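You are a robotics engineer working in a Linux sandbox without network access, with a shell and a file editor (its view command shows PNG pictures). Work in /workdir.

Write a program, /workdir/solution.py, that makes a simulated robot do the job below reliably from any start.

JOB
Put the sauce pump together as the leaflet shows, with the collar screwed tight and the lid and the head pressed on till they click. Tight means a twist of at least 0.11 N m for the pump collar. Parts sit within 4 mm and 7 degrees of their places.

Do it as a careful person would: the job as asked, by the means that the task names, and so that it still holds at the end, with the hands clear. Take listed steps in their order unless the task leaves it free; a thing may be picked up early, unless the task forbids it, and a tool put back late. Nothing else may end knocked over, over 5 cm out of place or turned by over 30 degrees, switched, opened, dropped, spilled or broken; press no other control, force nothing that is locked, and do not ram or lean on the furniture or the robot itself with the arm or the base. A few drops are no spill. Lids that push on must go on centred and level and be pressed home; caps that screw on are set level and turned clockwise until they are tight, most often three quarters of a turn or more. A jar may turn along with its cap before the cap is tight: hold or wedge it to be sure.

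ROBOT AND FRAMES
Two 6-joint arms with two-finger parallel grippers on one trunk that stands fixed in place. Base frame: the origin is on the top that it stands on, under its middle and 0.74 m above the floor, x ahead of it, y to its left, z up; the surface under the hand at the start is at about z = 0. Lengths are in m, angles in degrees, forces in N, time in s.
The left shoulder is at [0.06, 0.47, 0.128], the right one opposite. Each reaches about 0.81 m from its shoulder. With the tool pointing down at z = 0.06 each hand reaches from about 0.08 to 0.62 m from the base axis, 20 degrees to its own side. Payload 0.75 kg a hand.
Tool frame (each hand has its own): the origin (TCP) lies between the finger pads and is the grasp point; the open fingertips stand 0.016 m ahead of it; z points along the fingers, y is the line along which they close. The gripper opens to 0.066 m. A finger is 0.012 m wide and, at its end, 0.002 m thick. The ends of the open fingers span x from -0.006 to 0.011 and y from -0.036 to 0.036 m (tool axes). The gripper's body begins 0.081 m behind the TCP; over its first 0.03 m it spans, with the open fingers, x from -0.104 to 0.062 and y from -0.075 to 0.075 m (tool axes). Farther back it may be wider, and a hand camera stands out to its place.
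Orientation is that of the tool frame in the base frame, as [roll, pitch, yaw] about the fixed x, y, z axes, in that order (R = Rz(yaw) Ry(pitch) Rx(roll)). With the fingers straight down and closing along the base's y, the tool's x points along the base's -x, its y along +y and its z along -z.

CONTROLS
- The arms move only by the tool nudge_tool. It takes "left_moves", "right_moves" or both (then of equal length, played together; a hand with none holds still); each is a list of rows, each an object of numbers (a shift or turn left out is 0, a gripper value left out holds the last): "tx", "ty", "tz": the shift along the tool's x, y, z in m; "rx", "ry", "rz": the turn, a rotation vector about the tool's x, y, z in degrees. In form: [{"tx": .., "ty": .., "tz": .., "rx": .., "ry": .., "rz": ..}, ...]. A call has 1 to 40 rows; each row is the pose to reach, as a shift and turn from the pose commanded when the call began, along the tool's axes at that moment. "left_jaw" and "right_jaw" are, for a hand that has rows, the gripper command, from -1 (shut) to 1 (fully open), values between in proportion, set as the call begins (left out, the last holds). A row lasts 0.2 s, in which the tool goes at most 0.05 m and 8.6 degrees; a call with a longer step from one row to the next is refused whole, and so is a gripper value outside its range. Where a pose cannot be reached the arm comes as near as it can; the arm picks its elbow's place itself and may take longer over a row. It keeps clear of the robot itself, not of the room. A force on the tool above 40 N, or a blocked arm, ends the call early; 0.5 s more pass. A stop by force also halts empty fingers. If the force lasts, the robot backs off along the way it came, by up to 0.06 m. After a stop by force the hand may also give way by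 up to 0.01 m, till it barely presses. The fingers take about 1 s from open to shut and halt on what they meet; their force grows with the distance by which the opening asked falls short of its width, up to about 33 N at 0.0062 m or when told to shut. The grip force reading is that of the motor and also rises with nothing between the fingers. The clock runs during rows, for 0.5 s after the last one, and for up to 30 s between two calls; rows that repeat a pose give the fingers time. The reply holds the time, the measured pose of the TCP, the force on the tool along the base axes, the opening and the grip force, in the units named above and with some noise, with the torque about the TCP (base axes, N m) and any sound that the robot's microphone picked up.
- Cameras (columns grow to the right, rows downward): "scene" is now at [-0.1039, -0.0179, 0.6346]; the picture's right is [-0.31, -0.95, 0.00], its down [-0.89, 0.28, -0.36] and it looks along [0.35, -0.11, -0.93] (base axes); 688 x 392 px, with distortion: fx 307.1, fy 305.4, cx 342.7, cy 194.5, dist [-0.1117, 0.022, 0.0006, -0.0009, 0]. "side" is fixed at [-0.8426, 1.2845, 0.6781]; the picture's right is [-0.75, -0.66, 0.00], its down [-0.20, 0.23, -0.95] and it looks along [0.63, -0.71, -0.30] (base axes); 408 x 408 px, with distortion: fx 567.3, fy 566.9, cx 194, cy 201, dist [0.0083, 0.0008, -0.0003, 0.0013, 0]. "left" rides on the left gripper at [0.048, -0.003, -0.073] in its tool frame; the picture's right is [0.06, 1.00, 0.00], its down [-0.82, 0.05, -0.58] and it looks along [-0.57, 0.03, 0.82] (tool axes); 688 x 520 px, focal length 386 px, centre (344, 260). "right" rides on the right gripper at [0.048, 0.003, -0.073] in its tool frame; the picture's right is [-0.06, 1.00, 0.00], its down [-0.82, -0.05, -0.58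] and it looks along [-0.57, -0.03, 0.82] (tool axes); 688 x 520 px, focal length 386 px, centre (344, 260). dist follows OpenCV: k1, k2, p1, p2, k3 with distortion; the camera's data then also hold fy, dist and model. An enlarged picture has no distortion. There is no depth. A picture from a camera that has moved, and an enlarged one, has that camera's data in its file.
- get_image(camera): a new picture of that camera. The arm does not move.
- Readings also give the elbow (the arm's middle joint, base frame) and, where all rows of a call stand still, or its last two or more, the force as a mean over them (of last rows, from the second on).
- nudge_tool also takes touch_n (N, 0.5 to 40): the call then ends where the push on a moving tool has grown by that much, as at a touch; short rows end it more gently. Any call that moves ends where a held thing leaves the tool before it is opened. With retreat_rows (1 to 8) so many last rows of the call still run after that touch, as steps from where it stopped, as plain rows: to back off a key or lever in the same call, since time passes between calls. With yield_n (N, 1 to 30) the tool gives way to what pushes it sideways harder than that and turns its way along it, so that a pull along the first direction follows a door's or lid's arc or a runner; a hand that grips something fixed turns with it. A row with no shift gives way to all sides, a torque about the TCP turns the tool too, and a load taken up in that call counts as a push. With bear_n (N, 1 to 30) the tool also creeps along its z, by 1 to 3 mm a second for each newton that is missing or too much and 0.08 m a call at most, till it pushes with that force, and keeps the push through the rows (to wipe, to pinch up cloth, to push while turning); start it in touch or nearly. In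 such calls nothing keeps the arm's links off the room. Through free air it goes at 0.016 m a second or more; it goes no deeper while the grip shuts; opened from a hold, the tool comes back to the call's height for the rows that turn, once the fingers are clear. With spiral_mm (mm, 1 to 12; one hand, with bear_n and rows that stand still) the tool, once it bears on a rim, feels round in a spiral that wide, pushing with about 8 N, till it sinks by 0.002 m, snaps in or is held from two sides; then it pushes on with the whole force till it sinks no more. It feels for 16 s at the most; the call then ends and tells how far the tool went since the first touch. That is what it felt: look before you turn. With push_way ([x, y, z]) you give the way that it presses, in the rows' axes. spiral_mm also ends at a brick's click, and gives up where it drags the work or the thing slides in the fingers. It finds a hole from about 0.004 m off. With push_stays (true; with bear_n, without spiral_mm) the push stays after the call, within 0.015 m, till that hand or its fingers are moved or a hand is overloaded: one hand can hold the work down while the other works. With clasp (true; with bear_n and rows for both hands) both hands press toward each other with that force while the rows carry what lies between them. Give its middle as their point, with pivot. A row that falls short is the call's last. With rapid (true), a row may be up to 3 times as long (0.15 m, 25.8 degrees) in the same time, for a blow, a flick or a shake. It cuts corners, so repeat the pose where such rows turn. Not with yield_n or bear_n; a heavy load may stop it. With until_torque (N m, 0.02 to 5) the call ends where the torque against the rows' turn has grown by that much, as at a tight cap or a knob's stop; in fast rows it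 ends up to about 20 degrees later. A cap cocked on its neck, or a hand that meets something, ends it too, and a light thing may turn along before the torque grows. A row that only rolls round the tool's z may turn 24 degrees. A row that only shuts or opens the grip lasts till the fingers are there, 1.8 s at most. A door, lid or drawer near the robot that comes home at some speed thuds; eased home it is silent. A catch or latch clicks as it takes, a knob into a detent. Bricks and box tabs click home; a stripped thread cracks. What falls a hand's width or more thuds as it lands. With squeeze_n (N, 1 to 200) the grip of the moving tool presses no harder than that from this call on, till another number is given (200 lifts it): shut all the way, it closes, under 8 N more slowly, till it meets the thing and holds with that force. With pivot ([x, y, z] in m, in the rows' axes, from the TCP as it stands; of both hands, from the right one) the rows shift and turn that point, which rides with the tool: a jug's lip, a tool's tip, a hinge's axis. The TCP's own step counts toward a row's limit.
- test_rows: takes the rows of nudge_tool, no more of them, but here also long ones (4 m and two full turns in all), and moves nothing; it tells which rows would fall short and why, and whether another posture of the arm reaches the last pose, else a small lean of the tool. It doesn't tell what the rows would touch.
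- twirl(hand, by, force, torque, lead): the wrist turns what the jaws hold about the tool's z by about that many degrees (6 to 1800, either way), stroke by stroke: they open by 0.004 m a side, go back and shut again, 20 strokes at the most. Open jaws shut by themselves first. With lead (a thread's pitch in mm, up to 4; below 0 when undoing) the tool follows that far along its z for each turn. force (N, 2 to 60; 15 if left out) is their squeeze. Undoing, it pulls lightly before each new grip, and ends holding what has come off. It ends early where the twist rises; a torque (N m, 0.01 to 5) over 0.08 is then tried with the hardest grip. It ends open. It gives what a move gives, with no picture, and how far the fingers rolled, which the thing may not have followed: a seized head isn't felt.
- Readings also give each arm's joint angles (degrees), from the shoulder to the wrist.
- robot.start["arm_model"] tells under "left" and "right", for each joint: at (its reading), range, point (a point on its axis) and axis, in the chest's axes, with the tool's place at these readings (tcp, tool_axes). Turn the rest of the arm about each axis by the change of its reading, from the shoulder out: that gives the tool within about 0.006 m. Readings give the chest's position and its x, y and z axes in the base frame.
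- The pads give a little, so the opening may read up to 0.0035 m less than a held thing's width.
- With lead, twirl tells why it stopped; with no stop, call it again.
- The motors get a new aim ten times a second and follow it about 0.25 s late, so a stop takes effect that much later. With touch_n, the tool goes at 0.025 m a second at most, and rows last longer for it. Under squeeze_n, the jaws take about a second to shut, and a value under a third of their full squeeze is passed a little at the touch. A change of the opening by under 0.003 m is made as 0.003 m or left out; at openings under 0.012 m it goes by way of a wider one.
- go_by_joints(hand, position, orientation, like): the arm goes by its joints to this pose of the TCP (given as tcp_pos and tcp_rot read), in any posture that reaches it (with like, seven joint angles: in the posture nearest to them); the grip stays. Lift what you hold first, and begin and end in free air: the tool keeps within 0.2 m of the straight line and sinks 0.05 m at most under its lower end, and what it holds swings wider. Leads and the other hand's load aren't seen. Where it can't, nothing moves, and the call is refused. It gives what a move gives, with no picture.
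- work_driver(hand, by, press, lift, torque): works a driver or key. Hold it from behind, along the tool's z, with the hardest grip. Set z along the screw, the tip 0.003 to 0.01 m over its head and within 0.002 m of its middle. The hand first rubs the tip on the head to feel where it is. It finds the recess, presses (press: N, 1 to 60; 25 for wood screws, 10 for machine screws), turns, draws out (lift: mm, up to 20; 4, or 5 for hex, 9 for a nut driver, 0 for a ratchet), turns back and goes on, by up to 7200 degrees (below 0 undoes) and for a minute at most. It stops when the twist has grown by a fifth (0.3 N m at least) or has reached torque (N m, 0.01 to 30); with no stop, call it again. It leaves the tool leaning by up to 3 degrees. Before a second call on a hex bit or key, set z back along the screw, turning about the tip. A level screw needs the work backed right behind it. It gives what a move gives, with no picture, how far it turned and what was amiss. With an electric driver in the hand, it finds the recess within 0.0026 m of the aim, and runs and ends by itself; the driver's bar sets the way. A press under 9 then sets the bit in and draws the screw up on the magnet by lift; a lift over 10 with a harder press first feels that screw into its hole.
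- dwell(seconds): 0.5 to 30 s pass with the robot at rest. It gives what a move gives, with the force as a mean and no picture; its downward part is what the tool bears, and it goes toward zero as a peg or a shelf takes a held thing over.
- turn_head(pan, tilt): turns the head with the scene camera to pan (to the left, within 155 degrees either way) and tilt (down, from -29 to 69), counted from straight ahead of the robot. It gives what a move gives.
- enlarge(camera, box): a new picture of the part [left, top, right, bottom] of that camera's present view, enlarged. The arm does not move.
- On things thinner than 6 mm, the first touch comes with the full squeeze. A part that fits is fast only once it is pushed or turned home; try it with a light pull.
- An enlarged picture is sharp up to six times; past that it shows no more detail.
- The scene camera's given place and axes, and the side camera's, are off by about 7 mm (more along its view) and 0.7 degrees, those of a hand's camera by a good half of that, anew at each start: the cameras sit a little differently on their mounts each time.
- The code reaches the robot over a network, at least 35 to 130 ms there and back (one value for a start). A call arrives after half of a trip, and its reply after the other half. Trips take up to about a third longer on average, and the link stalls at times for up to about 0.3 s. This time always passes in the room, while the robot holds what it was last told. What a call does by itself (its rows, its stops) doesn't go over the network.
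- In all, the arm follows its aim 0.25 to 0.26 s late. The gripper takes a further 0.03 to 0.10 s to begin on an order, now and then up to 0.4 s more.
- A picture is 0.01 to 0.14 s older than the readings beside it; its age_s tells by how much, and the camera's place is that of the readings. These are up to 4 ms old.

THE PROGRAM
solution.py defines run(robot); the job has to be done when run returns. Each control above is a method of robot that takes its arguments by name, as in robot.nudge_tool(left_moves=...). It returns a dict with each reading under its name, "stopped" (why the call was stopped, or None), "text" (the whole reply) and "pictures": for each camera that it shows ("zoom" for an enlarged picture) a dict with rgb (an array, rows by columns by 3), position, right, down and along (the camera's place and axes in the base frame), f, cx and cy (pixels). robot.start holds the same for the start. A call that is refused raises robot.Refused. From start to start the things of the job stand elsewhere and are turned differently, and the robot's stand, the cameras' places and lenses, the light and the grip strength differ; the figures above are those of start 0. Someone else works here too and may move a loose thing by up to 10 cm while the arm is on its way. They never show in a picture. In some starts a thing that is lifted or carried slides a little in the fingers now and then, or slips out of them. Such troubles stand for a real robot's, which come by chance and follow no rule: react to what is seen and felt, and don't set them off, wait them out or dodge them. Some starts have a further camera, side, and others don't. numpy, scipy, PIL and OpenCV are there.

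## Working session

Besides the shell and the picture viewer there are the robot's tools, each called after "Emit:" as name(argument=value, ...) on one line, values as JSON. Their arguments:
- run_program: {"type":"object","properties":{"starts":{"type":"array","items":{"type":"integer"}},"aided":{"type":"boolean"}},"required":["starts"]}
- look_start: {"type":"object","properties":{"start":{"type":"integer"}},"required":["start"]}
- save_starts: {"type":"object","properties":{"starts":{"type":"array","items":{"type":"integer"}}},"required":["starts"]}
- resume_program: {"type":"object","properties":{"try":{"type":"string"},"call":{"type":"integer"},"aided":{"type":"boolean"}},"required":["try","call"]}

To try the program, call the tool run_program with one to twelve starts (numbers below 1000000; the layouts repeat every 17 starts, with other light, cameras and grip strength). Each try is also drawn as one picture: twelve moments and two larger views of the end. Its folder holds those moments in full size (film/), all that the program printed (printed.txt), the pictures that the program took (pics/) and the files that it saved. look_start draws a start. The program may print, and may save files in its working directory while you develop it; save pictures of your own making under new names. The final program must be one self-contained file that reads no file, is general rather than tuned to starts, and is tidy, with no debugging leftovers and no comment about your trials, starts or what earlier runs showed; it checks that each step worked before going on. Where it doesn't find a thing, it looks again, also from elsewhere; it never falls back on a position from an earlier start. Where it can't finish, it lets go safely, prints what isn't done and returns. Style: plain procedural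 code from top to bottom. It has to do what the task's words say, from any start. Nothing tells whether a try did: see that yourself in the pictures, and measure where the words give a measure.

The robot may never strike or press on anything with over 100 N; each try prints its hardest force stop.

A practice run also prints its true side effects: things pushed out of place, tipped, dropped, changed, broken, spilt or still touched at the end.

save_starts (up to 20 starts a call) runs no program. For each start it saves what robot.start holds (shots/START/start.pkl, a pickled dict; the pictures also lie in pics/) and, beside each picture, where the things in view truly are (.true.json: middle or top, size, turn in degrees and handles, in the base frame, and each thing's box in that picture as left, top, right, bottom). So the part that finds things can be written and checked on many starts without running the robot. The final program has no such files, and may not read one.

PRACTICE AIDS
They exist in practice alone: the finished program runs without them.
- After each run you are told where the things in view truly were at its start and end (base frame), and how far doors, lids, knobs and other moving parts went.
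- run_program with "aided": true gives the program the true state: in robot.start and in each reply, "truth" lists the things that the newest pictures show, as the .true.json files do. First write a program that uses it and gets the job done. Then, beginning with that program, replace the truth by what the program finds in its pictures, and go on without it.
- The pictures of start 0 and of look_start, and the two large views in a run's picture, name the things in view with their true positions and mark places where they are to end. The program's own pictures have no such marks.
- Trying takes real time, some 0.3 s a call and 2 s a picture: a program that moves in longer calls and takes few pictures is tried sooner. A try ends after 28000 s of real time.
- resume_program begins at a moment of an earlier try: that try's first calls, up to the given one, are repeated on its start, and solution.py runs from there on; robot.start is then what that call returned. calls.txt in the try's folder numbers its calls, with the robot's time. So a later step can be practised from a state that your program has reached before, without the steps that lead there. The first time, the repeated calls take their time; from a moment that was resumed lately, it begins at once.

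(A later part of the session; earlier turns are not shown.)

```bash
cd /workdir; cat src/50_motion.py src/55_paths.py
```

```text
# ---------------------------------------------------------------- moving the arms

SAG = np.array([0, -0.65, -0.55, 0, -0.1, 0]) * DEG  # the lead of the command that bears the arm's weight
PLAY = np.array([0.25, 0.48, 0.22, 0.04, 0.02, 0.04]) * DEG  # the further lead that overcomes a joint's friction
STIFFNESS = np.array([60.0, 265, 227, 15, 37, 10])  # N m per radian
SCATTER = 0.13 * DEG  # of a joint that is moved
SLACK = 6 * DEG  # by which a joint may pass the range that is planned with

# The errors of an arm's readings: lasting ones of the joints, the shoulder's place, and ones that change with posture.
LASTING = np.r_[np.array([0.8, 1, 1, 2, 3, 3.5]) * DEG, np.full(3, 8 * MM)]
PASSING = np.array([0.25, 0.25, 0.3, 0.6, 0.6, 0.6]) * DEG
CLICKED = set()  # the parts that were held while a click was heard


def update_arm(hand):
    arm = ARMS[hand]
    arm['q'] = arm['read'] + arm['errors'][:6] + arm['errors'][9:]
    put(hand, forward(hand, arm['q']))


def note(reply):
    """Takes over the readings of a reply. What is known of an arm's passing errors fades as it moves."""
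    for hand, arm in ARMS.items():
        axes = Rotation.from_euler('xyz', reply[hand + '_tcp_rot'], degrees=True).as_matrix()
        read = inverse(hand, pose(reply[hand + '_tcp_pos'] + arm['errors'][6:9], axes))
        moved = read - arm.get('read', read)
        kept = np.r_[np.ones(9), np.full(6, np.exp(-norm(moved * [1, 1, 1, 0.5, 0.5, 0.03]) / 0.8))]
        arm['doubt'] = arm['doubt'] * np.outer(kept, kept) + np.diag(np.r_[LASTING, PASSING] ** 2 * (1 - kept ** 2))
        arm.update(read=read, errors=arm['errors'] * kept, lead=arm['lead'] - moved, width=reply[hand + '_width'])
        update_arm(hand)
    if any(word in reply['text'] for word in ('snap', 'click')):
        CLICKED.update(name for hand in SIDE for name in family(hand))
    return reply


def error_effect(hand):
    J = jacobian(hand, ARMS[hand]['q'])
    return np.c_[J, np.eye(6, 3), J]


def hand_doubt(hand):
    """How far the hand may be from where it is believed to be, as (mm, degrees)."""
    H = error_effect(hand)
    spread = np.sqrt(np.diag(H @ ARMS[hand]['doubt'] @ H.T))
    return np.hypot(spread[:3] / MM, 0.8), np.hypot(spread[3:] / DEG, 0.25)


def learn(hand):
    """Accounts for the pose in which a hand was seen by the errors of its readings."""
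    arm, H = ARMS[hand], error_effect(hand)
    doubt = arm['doubt'] + np.diag(np.r_[0 * LASTING, 0.5 * PASSING] ** 2)
    gain = doubt @ H.T @ inv(H @ doubt @ H.T + 1e-10 * np.eye(6))
    arm['errors'] = arm['errors'] + gain @ twist_between(forward(hand, arm['q']), world(hand))
    arm['doubt'] = doubt - gain @ H @ doubt
    update_arm(hand)


def along_path(hand, path, pace):
    """Joints along a path, one set for each row, easing in and out."""
    path = np.array(path)
    q = np.vstack([np.linspace(a, b, 20, endpoint=False) for a, b in zip(path, path[1:])] + [path[-1]])
    T = forward(hand, q)
    turn = Rotation.from_matrix(np.swapaxes(T[:-1, :3, :3], 1, 2) @ T[1:, :3, :3]).magnitude()
    rows = np.max([norm(np.diff(T[:, :3, 3], axis=0), axis=1) / pace, turn / (170 * DEG * pace),
                   np.abs(np.diff(q, axis=0)).max(1) / (230 * DEG * pace)], 0)
    done = np.r_[0, np.cumsum(rows + 1e-9)]
    count = int(done[-1]) + 4
    speed = np.minimum(np.minimum(np.arange(1, count + 1), np.arange(count, 0, -1)), 3)
    return np.array([np.interp(np.r_[0, np.cumsum(speed)] / speed.sum() * done[-1], done, column) for column in q.T]).T


def send(robot, hand, commands, **options):
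    """Plays commanded joints as rows. A stop is a setback, unless it was asked for."""
    arm = ARMS[hand]
    commands = np.vstack([arm['q'] + arm['lead'], commands]) - arm['q'] + arm['read']
    poses = forward(hand, commands)
    for first in range(0, len(poses) - 1, 40):
        steps = inv(poses[first]) @ poses[first + 1:first + 41]
        rows = np.c_[steps[:, :3, 3], Rotation.from_matrix(steps[:, :3, :3]).as_rotvec(degrees=True)]
        rows = [dict(zip(('tx', 'ty', 'tz', 'rx', 'ry', 'rz'), row)) for row in rows.tolist()]
        reply = note(robot.nudge_tool(**{hand + '_moves': rows}, **options))
        arm['lead'] = commands[first + len(rows)] - arm['read']
        if reply['stopped']:
            arm.update(lead=0 * SAG, push=0 * SAG)
            if 'until_torque' not in options:
                raise Setback(f"the {hand} arm was stopped: {reply['stopped']}")
            break
    return reply


def drive(robot, hand, path, pace=0.033, push=0.0, free=True):
    """Moves along a path of joints, leading each by its friction and by a downward push in newtons.

    A joint that is not to move is commanded to the middle of its play, where friction holds it. A move through
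    free air ends with a known lead, which keeps the reckoning of the command from drifting.
    """
    arm = ARMS[hand]
    if joint_margin(path[-1]) < min(-SLACK, joint_margin(arm['q']) - DEG):
        raise Setback(f'the {hand} arm cannot reach its aim')
    q = along_path(hand, [arm['q'], *path], pace)
    way = np.sign(np.diff(q, axis=0).round(7))
    lead = SAG + np.where(way == 0, np.clip(arm['lead'] - arm['push'] - SAG, -0.3 * PLAY, 0.3 * PLAY), PLAY * way)
    bend = np.linspace(arm['push'], -push * jacobian(hand, q[-1])[2] / STIFFNESS, len(q))[1:]
    arm['push'] = bend[-1]
    reply = send(robot, hand, q[1:] + lead + bend)
    if free:
        moved = np.abs(arm['q'] - q[0]) / DEG
        trust = np.r_[moved[:3] > 0.12, np.where(moved[3:] > 3, 1, 0.35)]
        arm['lead'] += trust * (SAG + PLAY * np.where(way[-1] == 0, np.sign(arm['q'] - q[0]), way[-1]) - arm['lead'])
        arm['lead'][:3] = np.clip(arm['lead'], SAG - PLAY, SAG + PLAY)[:3]
    return reply


def straight(hand, tool):
    """Joints along the straight line from where the hand is to a pose, as far as the arm can follow it."""
    twist = twist_between(world(hand), tool)
    shares = np.linspace(0, 1, 2 + int(norm(twist[:3]) / 0.01))[1:]
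    q = inverse(hand, np.array([shifted(world(hand), share * twist) for share in shares]))
    sound = (joint_margin(q) > -SLACK) & (np.abs(np.diff(np.vstack([ARMS[hand]['q'], q]), axis=0)).max(1) < 0.6)
    return [ARMS[hand]['q'], *q[np.logical_and.accumulate(sound)]]


def miss(hand, tool, point):
    """The twist from the hand to a pose, taken at a point that rides with the tool."""
    return twist_between(world(hand) @ pose(point), tool @ pose(point))


def trim(hand, tool, point, weights):
    """The joints after a short move, and the miss to expect; big joints rest if their scatter would outweigh their help."""
    q, error = ARMS[hand]['q'], weights @ miss(hand, tool, point)
    J = jacobian(hand, q)
    J[:3] += np.cross(J[3:].T, world(hand)[:3, :3] @ point).T
    options = []
    for big in np.ndindex(2, 2, 2):
        A = weights @ J * np.r_[big, 1, 1, 1]
        step = np.linalg.lstsq(A, error, rcond=None)[0]
        options.append((q + step, np.hypot(norm(A @ step - error), 1.5 * SCATTER * norm(A[:, :3]))))
    return min(options, key=lambda option: option[1])


def tolerances(along, across, lengthwise, turn):
    """Weights for a miss from how much of it is tolerable across and along a direction (mm), and in degrees."""
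    weights = np.eye(6) / (turn * DEG)
    weights[:3, :3] = (np.eye(3) - np.outer(along, along)) / (across * MM) + np.outer(along, along) / (lengthwise * MM)
    return weights


def settle(robot, hand, tool, point, weights):
    """Moves straight through free air to a pose and trims till a point that rides with the tool is in place."""
    error = miss(hand, tool, point)
    if norm(error[:3]) > 0.008 or norm(error[3:]) > 2 * DEG:
        drive(robot, hand, straight(hand, tool), 0.012)
    for _ in range(8):
        q, expected = trim(hand, tool, point, weights)
        if norm(weights @ miss(hand, tool, point)) < np.hypot(expected, 0.9):
            break
        drive(robot, hand, [q], 0.006)


def roll(robot, hand, degrees, step, **options):
    """Turns the last joint alone, clockwise as the hand sees it, by so many degrees a row."""
    angles = np.linspace(0, degrees * DEG, 2 + int(abs(degrees) / step))[1:, None]
    return send(robot, hand, ARMS[hand]['q'] + ARMS[hand]['lead'] + angles * np.eye(6)[5], **options)


def set_jaws(robot, hand, width, **options):
    command = ARMS[hand]['q'] + ARMS[hand]['lead']
    return send(robot, hand, [command] * 2, **{hand + '_jaw': float(min(2 * width / FULL_WIDTH - 1, 1))}, **options)


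# ---------------------------------------------------------------- keeping clear

SPARE = np.r_[np.zeros(FINGER_COUNT), np.full(len(PALM), 4 * MM), np.full(10, 12 * MM)]


def parked(hand):
    return np.array([-25 * SIDE[hand], -22, 100, 0, 100, 0]) * DEG


def clearance(hand, q, width, skip=()):
    """For each set of joints, the least gap between the arm, with what it holds, and all else."""
    centres, radii = arm_spheres(hand, q, width)
    radii = radii + SPARE
    for name in set(family(hand)) - set(skip):
        load = apply(forward(hand, q) @ inv(world(hand)) @ world(name), SKIN[name])
        centres, radii = np.concatenate([centres, load], 1), np.r_[radii, np.zeros(len(SKIN[name]))]
    P, radii = centres.reshape(-1, 3), np.tile(radii, len(q))
    distance = np.min([WALL - np.abs(P[:, 1]), back_wall() - P[:, 0], floor_distance(P) + 1.5 * MM], 0)
    for name in present([*skip, *family(hand)]):
        near = np.nonzero(norm(P - apply(world(name), MIDDLE[name]), axis=1) < SIZE[name] + radii + 0.03)[0]
        distance[near] = np.minimum(distance[near], thing_distance(name, apply(inv(world(name)), P[near])))
    if OTHER[hand] not in skip:
        others, sizes = arm_spheres(OTHER[hand], ARMS[OTHER[hand]]['q'], ARMS[OTHER[hand]]['width'])
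        near = np.nonzero(box_distance(np.array([others.min(0), others.max(0)]), P) < radii + 0.08)[0]
        distance[near] = np.minimum(distance[near], (cdist(P[near], others) - sizes - SPARE).min(1))
    return (distance - radii).reshape(len(q), -1).min(1).clip(None, 0.03)


def find_path(hand, goal):
    """A path of joints that keeps a margin, which may narrow toward its ends. Edges are checked only when needed."""
    width, ends = ARMS[hand]['width'], np.array([ARMS[hand]['q'], goal])
    tools, gaps = forward(hand, ends), clearance(hand, ends, width)

    def clear(q):
        away = cdist(forward(hand, q)[:, :3, 3], tools[:, :3, 3])
        return clearance(hand, q, width) >= (gaps - 0.002 + 0.2 * (away - 0.01).clip(0)).min(1).clip(None, 0.02)

    near = np.repeat(tools, 60, 0)
    near[:, :3, 3] += RNG.uniform(0, 0.15, (120, 1)) * UP - RNG.uniform(0, 0.08, (120, 1)) * near[:, :3, 2]
    mixed = RNG.dirichlet(np.full(3, 0.5), 300) @ [*ends, parked(hand)] + RNG.normal(size=(300, 6)) * 15 * DEG
    nodes = np.vstack([inverse(hand, near), mixed])
    nodes = nodes[joint_margin(nodes) > 0]
    nodes = np.vstack([ends, nodes[clear(nodes)]])
    lengths = cdist(*[nodes * [1, 1, 0.8, 0.3, 0.4, 0.2]] * 2) + 0.05
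    checked = set()
    for _ in range(400):
        total, before = dijkstra(lengths, indices=1, return_predecessors=True)
        if np.isinf(total[0]):
            break
        route = [0]
        while route[-1] != 1:
            route.append(before[route[-1]])
        for a, b in set(zip(route, route[1:])) - checked:
            if not clear(np.linspace(nodes[a], nodes[b], 3 + int(lengths[a, b] / 0.025))).all():
                lengths[a, b] = lengths[b, a] = np.inf
                break
            checked.add((a, b))
        else:
            return nodes[route[1:]]
    raise Setback(f'there is no clear way for the {hand} arm')


def travel(robot, hand, goal):
    if np.abs(goal - ARMS[hand]['q']).max() > DEG:
        drive(robot, hand, find_path(hand, goal))


def strain(hand, tools):
    """How awkward each run of poses (second last axis) is for the arm: infinite if it cannot make it. With the joints."""
    q = inverse(hand, tools)
    margin = joint_margin(q).min(-1)
    able = (margin > 2 * DEG) & (np.ptp(q, axis=-2).max(-1) < 50 * DEG)
    cost = 0.06 / (np.abs(margin) + 0.03) + 0.12 * np.abs(q[..., 0, 3]) + 0.04 * np.abs(q[..., 0, 5])
    return np.where(able, cost, np.inf), q


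def crowding(hand, q, widths, skip=()):
    """How tight each run of joints is for the arm: infinite if it touches something."""
    gap = np.zeros(len(q))
    for width in np.unique(widths):
        same = np.broadcast_to(widths == width, len(q))
        gap[same] = clearance(hand, q[same].reshape(-1, 6), width, skip).reshape(same.sum(), -1).min(1)
    return np.where(gap > 1.5 * MM, 2.5 * MM / (np.abs(gap) + 1e-6), np.inf)
```

```bash
cd /workdir; cat src/30_vision.py src/40_find.py
```

```text
# ---------------------------------------------------------------- fitting shapes to pictures

FINGER_LINES = np.array([[(9.28, 33, 15.6), (-0.8, 33, 15.68)], [(-0.8, 33, 15.68), (-10.2, 33, -40)],
                         [(9.28, 33, 15.6), (19.16, 33, -25)], [(9.28, 34.3, 15.6), (19.5, 44.84, -25)]]) * MM


def solid_edges(at, profile, eye, spacing):
    eye, steps = eye - at, np.diff(profile, axis=0)
    normals = unit(steps[:, ::-1] * [1, -1])
    rows = []
    for i, (r, z) in enumerate(profile[:-1]):
        step = max(spacing * norm(eye - z * UP), MM)
        if r > 0:
            angle = np.linspace(0, 2 * np.pi, max(8, int(2 * np.pi * r / step)), endpoint=False)
            n = unit(normals[i] + normals[i - 1])
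            rows.append(np.broadcast_arrays(angle, r, 0, z, 0, 1, 0, n[0], 0, n[1]))
        n, count = normals[i], int(norm(steps[i] * [1, norm(eye[:2]) / norm(eye)]) / step)
        cosine = (n @ profile[i] - n[1] * eye[2]) / (n[0] * norm(eye[:2]) + 1e-9)
        if n[0] > 0.2 and abs(cosine) < 1 and count:
            t = (np.arange(count) + 0.5) / count
            for sign in (1, -1):
                angle = np.arctan2(eye[1], eye[0]) + sign * np.arccos(cosine)
                rows.append(np.broadcast_arrays(angle, r + t * steps[i, 0], 0, z + t * steps[i, 1],
                                                steps[i, 0], 0, steps[i, 1], n[0], 0, n[1]))
    rows = np.hstack(rows).T
    out = rows[:, 1:].reshape(-1, 3, 3) @ spin(2, -rows[:, 0])
    out[:, 0] += at
    return out


def wire_edges(line, radius, eye):
    middle, along = (line[1:] + line[:-1]) / 2, np.diff(line, axis=0)
    side = unit(np.cross(along, eye - middle))
    return np.vstack([np.stack([middle + s * radius * side, along, 3 * s * side], 1) for s in (1, -1)])


def line_edges(lines, middle, step):
    rows = []
    for a, b in lines:
        points = np.linspace(a, b, int(norm(b - a) / step) + 2)[1:-1]
        rows.append(np.stack(np.broadcast_arrays(points, b - a, np.sign((a + b) / 2 - middle)), 1))
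    return np.vstack(rows)


def ball_edges(sight):
    """The silhouette of the shiny ball and, while it lies on the table, the horizon that it mirrors."""
    angle = np.linspace(0, 2 * np.pi, 40, endpoint=False)
    level = np.c_[np.cos(angle), np.sin(angle), 0 * angle]
    across = unit(np.cross(sight, (0.3, 0.5, 0.1)))
    curves = [level[:, :2] @ [across, np.cross(sight, across)]]
    if FRAMES['ball'][0] is None:
        curves.append(unit(level + sight))
    return np.vstack([np.stack([6.5 * MM * n, np.roll(n, 1, 0) - np.roll(n, -1, 0), n], 1) for n in curves])


def edges(name, eye, spacing):
    """Place, direction and outward normal of points on the creases and the silhouette of a thing, an angle apart."""
    step = max(spacing * norm(eye), MM)
    if name in SIDE:
        return line_edges(np.vstack([FINGER_LINES, FINGER_LINES * [1, -1, 1]]), 0, step)
    if name == 'spring':
        return wire_edges(HELIX, 0.7 * MM, eye)
    if name == 'ball':
        return ball_edges(unit(eye))
    rows = [solid_edges(at, profile, eye, spacing) for at, profile in SOLIDS.get(name, ())]
    if name == 'head':
        rows.append(wire_edges(np.linspace(SPOUT[:-1], SPOUT[1:], 3, False, axis=1).reshape(-1, 3), SPOUT_RADIUS, eye))
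    if name in BOXES:
        corners = np.c_[tuple(grid(*BOXES[name].T))]
        lines = [(corners[i], corners[i | bit]) for i in range(8) for bit in (1, 2, 4) if not i & bit]
        rows.append(line_edges(lines, BOXES[name].mean(0), 2 * step))
    return np.vstack(rows)


def make_view(rgb, f, centre, camera):
    smooth = cv2.GaussianBlur(16 * np.sqrt(rgb.astype(np.float32) + 6), (0, 0), 1.0)
    gx, gy = (cv2.Sobel(smooth, cv2.CV_32F, dx, 1 - dx, ksize=1, scale=0.5) for dx in (1, 0))
    xx, xy, yy = (cv2.transform(a * b, np.ones((1, 3))) for a, b in ((gx, gx), (gx, gy), (gy, gy)))
    power = xx + yy
    floor = 14 * max(1.0, float(np.median(power[::4, ::4])))
    way = (cv2.phase(xx - yy, 2 * xy) * (24 / np.pi)).astype(np.uint8) % 48
    return dict(rgb=rgb, f=f, centre=np.array(centre) - 0.5, camera=camera, smooth=smooth, way=way,
                strength=power / (power + floor), size=np.array(rgb.shape[1::-1]))


def view_of(picture, camera):
    return make_view(picture['rgb'], picture['f'], (picture['cx'], picture['cy']), camera)


def project(view, P):
    local = apply(inv(world(view['camera'])), P)
    return view['f'] * local[..., :2] / local[..., 2:].clip(0.01) + view['centre']


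def unproject(view, pixels, height):
    """Where the rays through the pixels come down to a height."""
    T = world(view['camera'])
    rays = np.c_[(pixels - view['centre']) / view['f'], np.ones(len(pixels))] @ T[:3, :3].T
    return T[:3, 3] + rays * (height - T[2, 3]) / rays[:, 2:].clip(None, -0.02)


def outline(view, name, spacing=6, alone=False):
    """The edge points of a thing that should show in the view: places, pixels and pixel normals."""
    T, eye = world(name), world(view['camera'])[:3, 3]
    rows = edges(name, apply(inv(T), eye), spacing / view['f']) @ T[:3, :3].T
    P = rows[:, 0] + T[:3, 3]
    pixels = project(view, P)
    shown = np.all((pixels > 3) & (pixels < view['size'] - 4), 1)
    if name not in SIDE:
        skip = (set(FRAMES) - {name} if alone else set()) | {'spring', 'ball'}
        shown[shown] = ~hidden((P + 0.0003 * rows[:, 2])[shown], eye, skip)
    along = unit(project(view, P + 1e-4 * unit(rows[:, 1])) - pixels)
    return P[shown], pixels[shown], along[shown, ::-1] * [1, -1]


def sensitivity(view, name, P, free):
    """How the pixels of points on a thing move when the free frames move by their doubt."""
    T = world(view['camera'])
    local = apply(inv(T), P)
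    A = view['f'] / local[:, 2:, None] * (T[:3, :2].T - local[:, :2, None] / local[:, 2:, None] * T[:3, 2])
    blocks = []
    for frame, doubt in free.items():
        sign = (frame in ancestry(name)) - (frame in ancestry(view['camera']))
        blocks.append(sign * np.dstack([A, np.cross((P - world(frame)[:3, 3])[:, None], A)]) @ doubt)
    return np.dstack(blocks)


def window(image, corner, size, shrink):
    """A part of an image, shrunk, with zeros where it passes the border."""
    part = cv2.warpAffine(image, np.c_[np.eye(2), -corner], [int(s * shrink) for s in size], flags=cv2.INTER_NEAREST)
    return cv2.resize(part, [int(s) for s in size], interpolation=cv2.INTER_AREA) if shrink > 1 else part


def edge_maps(view, corner, size, shrink):
    """For each of twelve directions, how much edge runs across it in a window of the view."""
    way, strength = (window(view[key], corner, size * shrink, 1) for key in ('way', 'strength'))
    gain = np.cos((np.arange(256) + 0.5) * np.pi / 48 - np.arange(12)[:, None] * np.pi / 12) ** 24 - 0.12
    return [cv2.resize(cv2.LUT(way, g) * strength, [int(s) for s in size], interpolation=cv2.INTER_AREA)
            for g in gain.astype(np.float32)]


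def soften(maps, blur):
    return np.sqrt(np.stack([cv2.GaussianBlur(m, (0, 0), blur) for m in maps]).clip(0) + 0.005)


def direction_of(normals):
    return np.round(np.arctan2(normals[:, 1], normals[:, 0]) * 12 / np.pi).astype(int) % 12


def search(view, pixels, normals, J):
    """The step, in units of doubt, that lays the points best on edges; found from coarse to fine."""
    pick = RNG.permutation(len(pixels))[:200]
    pixels, ways, J = pixels[pick], direction_of(normals[pick]), J[pick].reshape(-1, J.shape[2])
    _, spread, basis = np.linalg.svd(J / np.sqrt(len(pick)), full_matrices=False)
    if spread[0] < 2:
        return np.zeros(J.shape[1])
    spread, basis = spread[spread > 0.5], basis[spread > 0.5]
    corner = (pixels.min(0) - 4 * spread[0] - 8).clip(-8).astype(int)
    size = (np.minimum(pixels.max(0) + 4 * spread[0], view['size']) + 8 - corner).astype(int) // 2
    maps, moves = edge_maps(view, corner, size, 2), (basis @ J.T).astype(np.float32)
    blur = max(1.6, spread[0] / 10)
    steps = RNG.normal(size=(3000, len(spread))) * 1.3 * (spread > blur)
    steps[0] = 0
    while True:
        soft = soften(maps, blur / 2)
        at = (pixels - corner + 0.5).astype(np.float32) + (steps.astype(np.float32) @ moves).reshape(len(steps), -1, 2)
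        column, row = (at / 2).astype(np.int32).clip(0, size - 1).transpose(2, 0, 1)
        score = soft[ways, row, column].mean(1)
        best = steps[np.argsort(0.004 * (steps ** 2).sum(1) - score / score.max())[:30]]
        if blur < 1.5:
            return best[0] @ basis
        jitter = RNG.normal(size=(900, len(spread))) * np.minimum(0.8 * blur / spread, 0.5)
        jitter[::30] = 0
        steps, blur = np.repeat(best, 30, 0) + jitter, 0.65 * blur


def edge_offsets(view, pixels, normals, reach):
    """Offsets of the edges met along each point's normal, and how much each is to be believed."""
    s = np.arange(-reach - 1, reach + 1.25, 0.5)
    strips = []
    for side in (-2, 0, 2):
        at = pixels[:, None] + side * normals[:, None, ::-1] * [1, -1] + s[:, None] * normals[:, None]
        strips.append(cv2.remap(view['smooth'], at.astype(np.float32), None, cv2.INTER_LINEAR, None, cv2.BORDER_REPLICATE))
    mean = sum(strips) / 3
    slope = norm(mean[:, 2:] - mean[:, :-2], axis=2)
    askew = norm(strips[0] - strips[2], axis=2)[:, 2:-2] / 4
    left, middle, right = slope[:, :-2], slope[:, 1:-1], slope[:, 2:]
    offset = s[2:-2] + 0.25 * np.clip((left - right) / np.minimum(left - 2 * middle + right, -1e-6), -1, 1)
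    peak = (middle >= left) & (middle > right) & (middle > 1.2)
    return offset, peak * middle ** 2 / (middle ** 2 + 12 + 6 * askew ** 2)


def model(view, names, free):
    rows = [(name, *outline(view, name)) for name in names]
    return (np.vstack([row[2] for row in rows]), np.vstack([row[3] for row in rows]),
            np.vstack([sensitivity(view, name, P, free) for name, P, _, _ in rows]))


def refine(models, tolerance, pull, information):
    """One round of robust least squares on (view, pixels, normals, sensitivity); gives step, information, matches."""
    found = [edge_offsets(view, pixels, normals, int(3 * tolerance + 1)) for view, pixels, normals, _ in models]
    offset, belief = (np.vstack(column) for column in zip(*found))
    J = np.vstack([np.einsum('ij,ijk->ik', normals, J) for _, _, normals, J in models])
    step = np.zeros(J.shape[1])
    for _ in range(6):
        weight = belief * np.exp(-0.5 * ((offset - (J @ step)[:, None]) / tolerance) ** 2)
        weight /= (weight.sum(1, keepdims=True) + 0.15) * (2 * tolerance) ** 2
        total = information + J.T @ (J * weight.sum(1, keepdims=True))
        step = np.linalg.solve(total, J.T @ (weight * offset).sum(1) + pull)
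    match = (belief * np.exp(-0.5 * ((offset - (J @ step)[:, None]) / 1.2) ** 2)).max(1)
    return step, total, [part.mean() for part in np.split(match, np.cumsum([len(m[1]) for m in models])[:-1])]


def fit(views, groups, doubts, information=None):
    """Moves frames till the groups of things lie on their edges in all views.

    doubts gives for each frame that may move how far off it may be, as (mm, degrees) along and about its
    parent's axes; information is what an earlier fit of the same frames has left. The result tells for each view
    and group what share of its edges was found (NaN if it is out of sight), and the information that is left now.
    """
    free = {name: np.kron(np.eye(2), world(FRAMES[name][0])[:3, :3]) * np.r_[np.ones(3) * mm * MM, np.ones(3) * deg * DEG]
            for name, (mm, deg) in sorted(doubts.items(), key=lambda item: len(ancestry(item[0])))}
    start = {name: FRAMES[name] for name in free}

    def move_to(x):
        for name, step in zip(free, x.reshape(-1, 6)):
            FRAMES[name] = start[name]
            put(name, shifted(world(name), free[name] @ step), start[name][0])
        return x

    x = np.zeros(6 * len(free))
    prior = information = np.eye(len(x)) if information is None else information
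    quality, pairs = np.full((len(views), len(groups)), np.nan), []
    for i, j in np.ndindex(quality.shape):
        pixels, normals, J = model(views[i], groups[j], free)
        if len(pixels) < 15:
            continue
        before, root, total = x, np.linalg.cholesky(inv(information)), information
        x, quality[i, j] = move_to(x + root @ search(views[i], pixels, normals, J @ root)), 0
        for tolerance in (2.5, 1.4):
            found = views[i], *model(views[i], groups[j], free)
            if len(found[1]):
                step, total, (quality[i, j],) = refine([found], tolerance, information @ (before - x), information)
                x = move_to(x + step)
        if quality[i, j] > 0.2:
            information, pairs = total, pairs + [(i, j)]
        else:
            x = move_to(before)
    for tolerance in (1.1, 0.7):
        models = {(i, j): (views[i], *model(views[i], groups[j], free)) for i, j in pairs}
        models = {pair: found for pair, found in models.items() if len(found[1])}
        if models:
            step, information, quality[tuple(zip(*models))] = refine(list(models.values()), tolerance, -prior @ x, prior)
            x = move_to(x + step)
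    return quality, information


# ---------------------------------------------------------------- finding things

COLOUR = {'leaflet': 'white', 'works board': 'grey', 'cap board': 'grey', 'pot': 'white', 'lid': 'black',
          'collar': 'brown', 'head': 'brown', 'barrel': 'white', 'plunger': 'red or white', 'spring': 'glint', 'ball': 'sparkle'}
FLAT = ('leaflet', *BOARDS, 'pot')
WALL = 0.61
LIKE_ENOUGH = 0.25


def back_wall():
    return world('leaflet')[0, 3] + 0.19 if 'leaflet' in FRAMES else 0.6


def ramp(value, zero, one):
    return np.clip((value - zero) / (one - zero), 0, 1)


def colour_maps(view):
    """How well each pixel suits each colour, judged against the wood of the table around it."""
    if 'colours' not in view:
        red, green, blue = cv2.split(np.log(cv2.GaussianBlur(view['rgb'], (0, 0), 1.0).astype(np.float32) + 8))
        warm, yellow = red - green, green - blue
        wood = (warm > 0.1) & (yellow > 0.2) & (green > np.log(50))
        wood[0, 0] = True
        warm, yellow = warm - np.median(warm[wood]), yellow - np.median(yellow[wood])
        wood = (wood & (np.abs(warm) < 0.09) & (np.abs(yellow) < 0.12)).astype(np.float32)
        total, weight = (cv2.GaussianBlur(cv2.resize(m, (64, 48), interpolation=cv2.INTER_AREA), (0, 0), 3)
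                         for m in (green * wood, wood))
        light = green - cv2.resize((total + 1e-3 * total.mean()) / (weight + 1e-3 * weight.mean() + 1e-12), view['size'])
        plain = ramp(warm + yellow, -0.2, -0.4) * view['rgb'].any(2)
        corners = np.sqrt(cv2.cornerMinEigenVal(cv2.cvtColor(view['smooth'], cv2.COLOR_RGB2GRAY), 5).clip(0))
        table, patches = np.zeros_like(wood), cv2.findNonZero(cv2.erode(wood, np.ones((7, 7))))
        if patches is not None:
            cv2.fillConvexPoly(table, cv2.convexHull(patches), 1)
        white = plain * ramp(light, -0.15, 0.15)
        view['colours'] = {
            'white': white, 'red or white': np.maximum(white, ramp(warm, 0.35, 0.6)),
            'black': plain * ramp(light, -0.6, -0.9), 'grey': plain * ramp(light, 0.15, -0.05) * ramp(light, -1.0, -0.7),
            'brown': ramp(warm, 0.02, 0.12) * ramp(warm, 0.6, 0.4) * ramp(light, -0.2, -0.45),
            'glint': ramp(corners, 2, 6), 'sparkle': ramp(corners, 3, 8), 'table': table}
    return view['colours']


def colour_of(view, name):
    """How well each pixel suits a thing or what it carries."""
    return np.max([colour_maps(view)[COLOUR[other]] for other in [name, *family(name)]], 0)


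def resting_axes(name):
    """The ways in which a thing can lie or stand."""
    yaw, flip = spin(2, np.arange(0, 360, 12) * DEG), spin(1, np.array([0, np.pi]))
    side = yaw @ spin(1, np.pi / 2)
    return {'leaflet': spin(2, np.arange(-16, 17, 4) * DEG) @ spin(1, 30 * DEG),
            'works board': spin(2, np.arange(0, 360, 5) * DEG), 'cap board': spin(2, np.arange(0, 360, 5) * DEG),
            'pot': flip[:1], 'ball': flip[:1], 'lid': flip, 'spring': [flip[0], *side[:15]],
            'collar': [*flip, *side[::2], *yaw[::5] @ spin(1, 14 * DEG)],
            'barrel': [flip[0], *side, *yaw[::2] @ spin(1, 70 * DEG)], 'plunger': [flip[0], *side],
            'head': [*yaw, *yaw @ flip[1], *side @ spin(2, 78 * DEG), *side @ spin(2, -78 * DEG)]}[name]


def rest_on_ray(view, name, axes, pixel):
    """The pose of a thing that rests on the table or a board with its middle seen at the pixel."""
    points = (SKIN[name] - MIDDLE[name]) @ axes.T
    height = 0.008 * (name == 'leaflet') - points[:, 2].min()
    place = unproject(view, pixel[None], height + 0.008)[0]
    if name in FLAT or floor_distance(place * [1, 1, 0] + 0.009 * UP) > 0.002:
        place = unproject(view, pixel[None], height)[0]
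    return pose(place - axes @ MIDDLE[name], axes)


def open_ground(view, name):
    """Where the view shows table that no known thing covers, on a coarse grid of pixels."""
    pixels = np.c_[tuple(grid(*[np.arange(2, n, 5) for n in view['size']]))]
    P = unproject(view, pixels, 0.0095)
    far = 1.5 if name == 'leaflet' else back_wall() - 0.02
    free = (np.abs(P[:, 1]) < np.where(P[:, 0] < 0.1, 0.36, WALL - 0.03)) & (P[:, 0] > -0.2) & (P[:, 0] < far)
    free[free] = ~hidden(P[free], world(view['camera'])[:3, 3], () if name == 'ball' else BOARDS)
    if name in FLAT:
        free &= floor_distance(P) > 0.005
    free = cv2.erode(free.reshape(len(np.unique(pixels[:, 0])), -1).T.astype(np.float32), np.ones((3, 3)))
    free = cv2.resize(free, view['size'], interpolation=cv2.INTER_NEAREST)
    return free * colour_maps(view)['table'] if view['camera'] == 'scene camera' and name != 'leaflet' else free


def colour_peaks(view, name, colour, count):
    """The pixels around which there is most of the colour, and the size of the thing there in pixels."""
    T = world(view['camera'])
    blur = SIZE[name] * view['f'] / T[2, 3] / 2.5
    shrink = max(1, int(blur / 2))
    amount = cv2.GaussianBlur(window(colour, np.zeros(2), view['size'] // shrink, shrink), (0, 0), blur / shrink)
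    rows, columns = np.nonzero((amount == cv2.dilate(amount, np.ones((9, 9)))) & (amount > max(0.03, 0.2 * amount.max())))
    pixels = (np.c_[columns, rows][np.argsort(-amount[rows, columns])[:count]] + 0.5) * shrink
    return zip(pixels, SIZE[name] * view['f'] / (apply(inv(T), unproject(view, pixels, 0.02))[:, 2]))


def guesses(view, name, colour):
    """Scored poses from sliding the outline, in every resting way, about each peak of the colour."""
    found = []
    for peak, radius in colour_peaks(view, name, colour, 6):
        shrink, reach = max(2, int(radius / 16)), 16
        half = int(1.6 * radius / shrink) + reach + 2
        corner, size = (peak - half * shrink).astype(int), np.array([2 * half] * 2)
        maps = np.concatenate([soften(edge_maps(view, corner, size, shrink), 0.8), [window(colour, corner, size, shrink)]])
        slides = np.lib.stride_tricks.sliding_window_view(maps, (2 * reach + 1,) * 2, (1, 2))

        def mean_over(planes, pixels):
            column, row = (((pixels - corner) / shrink).astype(int) - reach).clip(0, slides.shape[1] - 1).T
            return slides[planes, row, column].mean(0)

        for axes in resting_axes(name):
            put(name, rest_on_ray(view, name, axes, peak))
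            _, pixels, normals = outline(view, name, radius / 10, alone=True)
            if len(pixels) > 10:
                inside = project(view, apply(world(name), MIDDLE[name] + 0.8 * (SKIN[name] - MIDDLE[name])))
                score = 2 * mean_over(direction_of(normals), pixels) + mean_over(12, inside)
                offset = (np.array(np.unravel_index(score.argmax(), score.shape))[::-1] - reach) * shrink
                found.append((score.max(), rest_on_ray(view, name, axes, peak + offset)))
    return [T for _, T in sorted(found, key=lambda guess: -guess[0])]


def likeness(view, name, quality, colour):
    """The share of edges found, marked down where the colour is wrong or much of the thing is hidden."""
    shown = len(outline(view, name)[0]) / (len(outline(view, name, alone=True)[0]) + 1)
    column, row = project(view, apply(world(name), MIDDLE[name] + 0.7 * (SKIN[name] - MIDDLE[name]))).astype(int).clip(
        0, view['size'] - 1).T
    return np.nan_to_num(quality) * ramp(shown, 0, 0.7) * ramp(colour[row, column].mean(), -0.1, 0.3)


def lower_to_floor(view, name):
    """Slides a thing along its line of sight till it rests on the table or, if it is small, on a board."""
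    T = world(name)
    ray = unit(apply(T, MIDDLE[name]) - world(view['camera'])[:3, 3])
    for _ in range(3):
        P = apply(T, SKIN[name])
        T = pose(ray * (P[:, 2] - 0.008 * (name == 'leaflet') if name in FLAT else floor_distance(P)).min()) @ T
    put(name, T)


def best_fit(view, name, poses, doubt, colour):
    """Fits a thing from each of the poses and keeps the best; gives its likeness."""
    results = [(0, pose())]
    for T in poses:
        put(name, T)
        quality = fit([view], [family(name)], {name: doubt})[0][0, 0]
        results.append((likeness(view, name, quality, colour), world(name)))
    score, T = max(results, key=lambda result: result[0])
    put(name, T)
    return score


def find(view, name):
    """Searches the whole view for a thing, with what it carries, and tells whether it was found."""
    before, colour = dict(FRAMES), colour_of(view, name)
    carried = {other: FRAMES.pop(other) for other in family(name)[1:]}
    FRAMES.pop(name, None)
    colour = colour * open_ground(view, name)
    poses = guesses(view, name, colour)[:6]
    FRAMES.update(carried)
    score = best_fit(view, name, poses, ((6, 6, 6), (0, 0, 2.5)) if name in FLAT else (3, 0 if name == 'ball' else 6), colour)
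    if name == 'spring' and score:
        score = best_fit(view, name, world(name) @ pose(axes=spin(2, np.arange(8) * np.pi / 4)), (2, 4), colour)
    lower_to_floor(view, name)
    if name not in FLAT and score:
        score = best_fit(view, name, [world(name)], ((1, 1, 0.3), 0 if name == 'ball' else 3), colour)
    if score < LIKE_ENOUGH:
        del FRAMES[name]
        FRAMES.update(before)
    return score >= LIKE_ENOUGH
```

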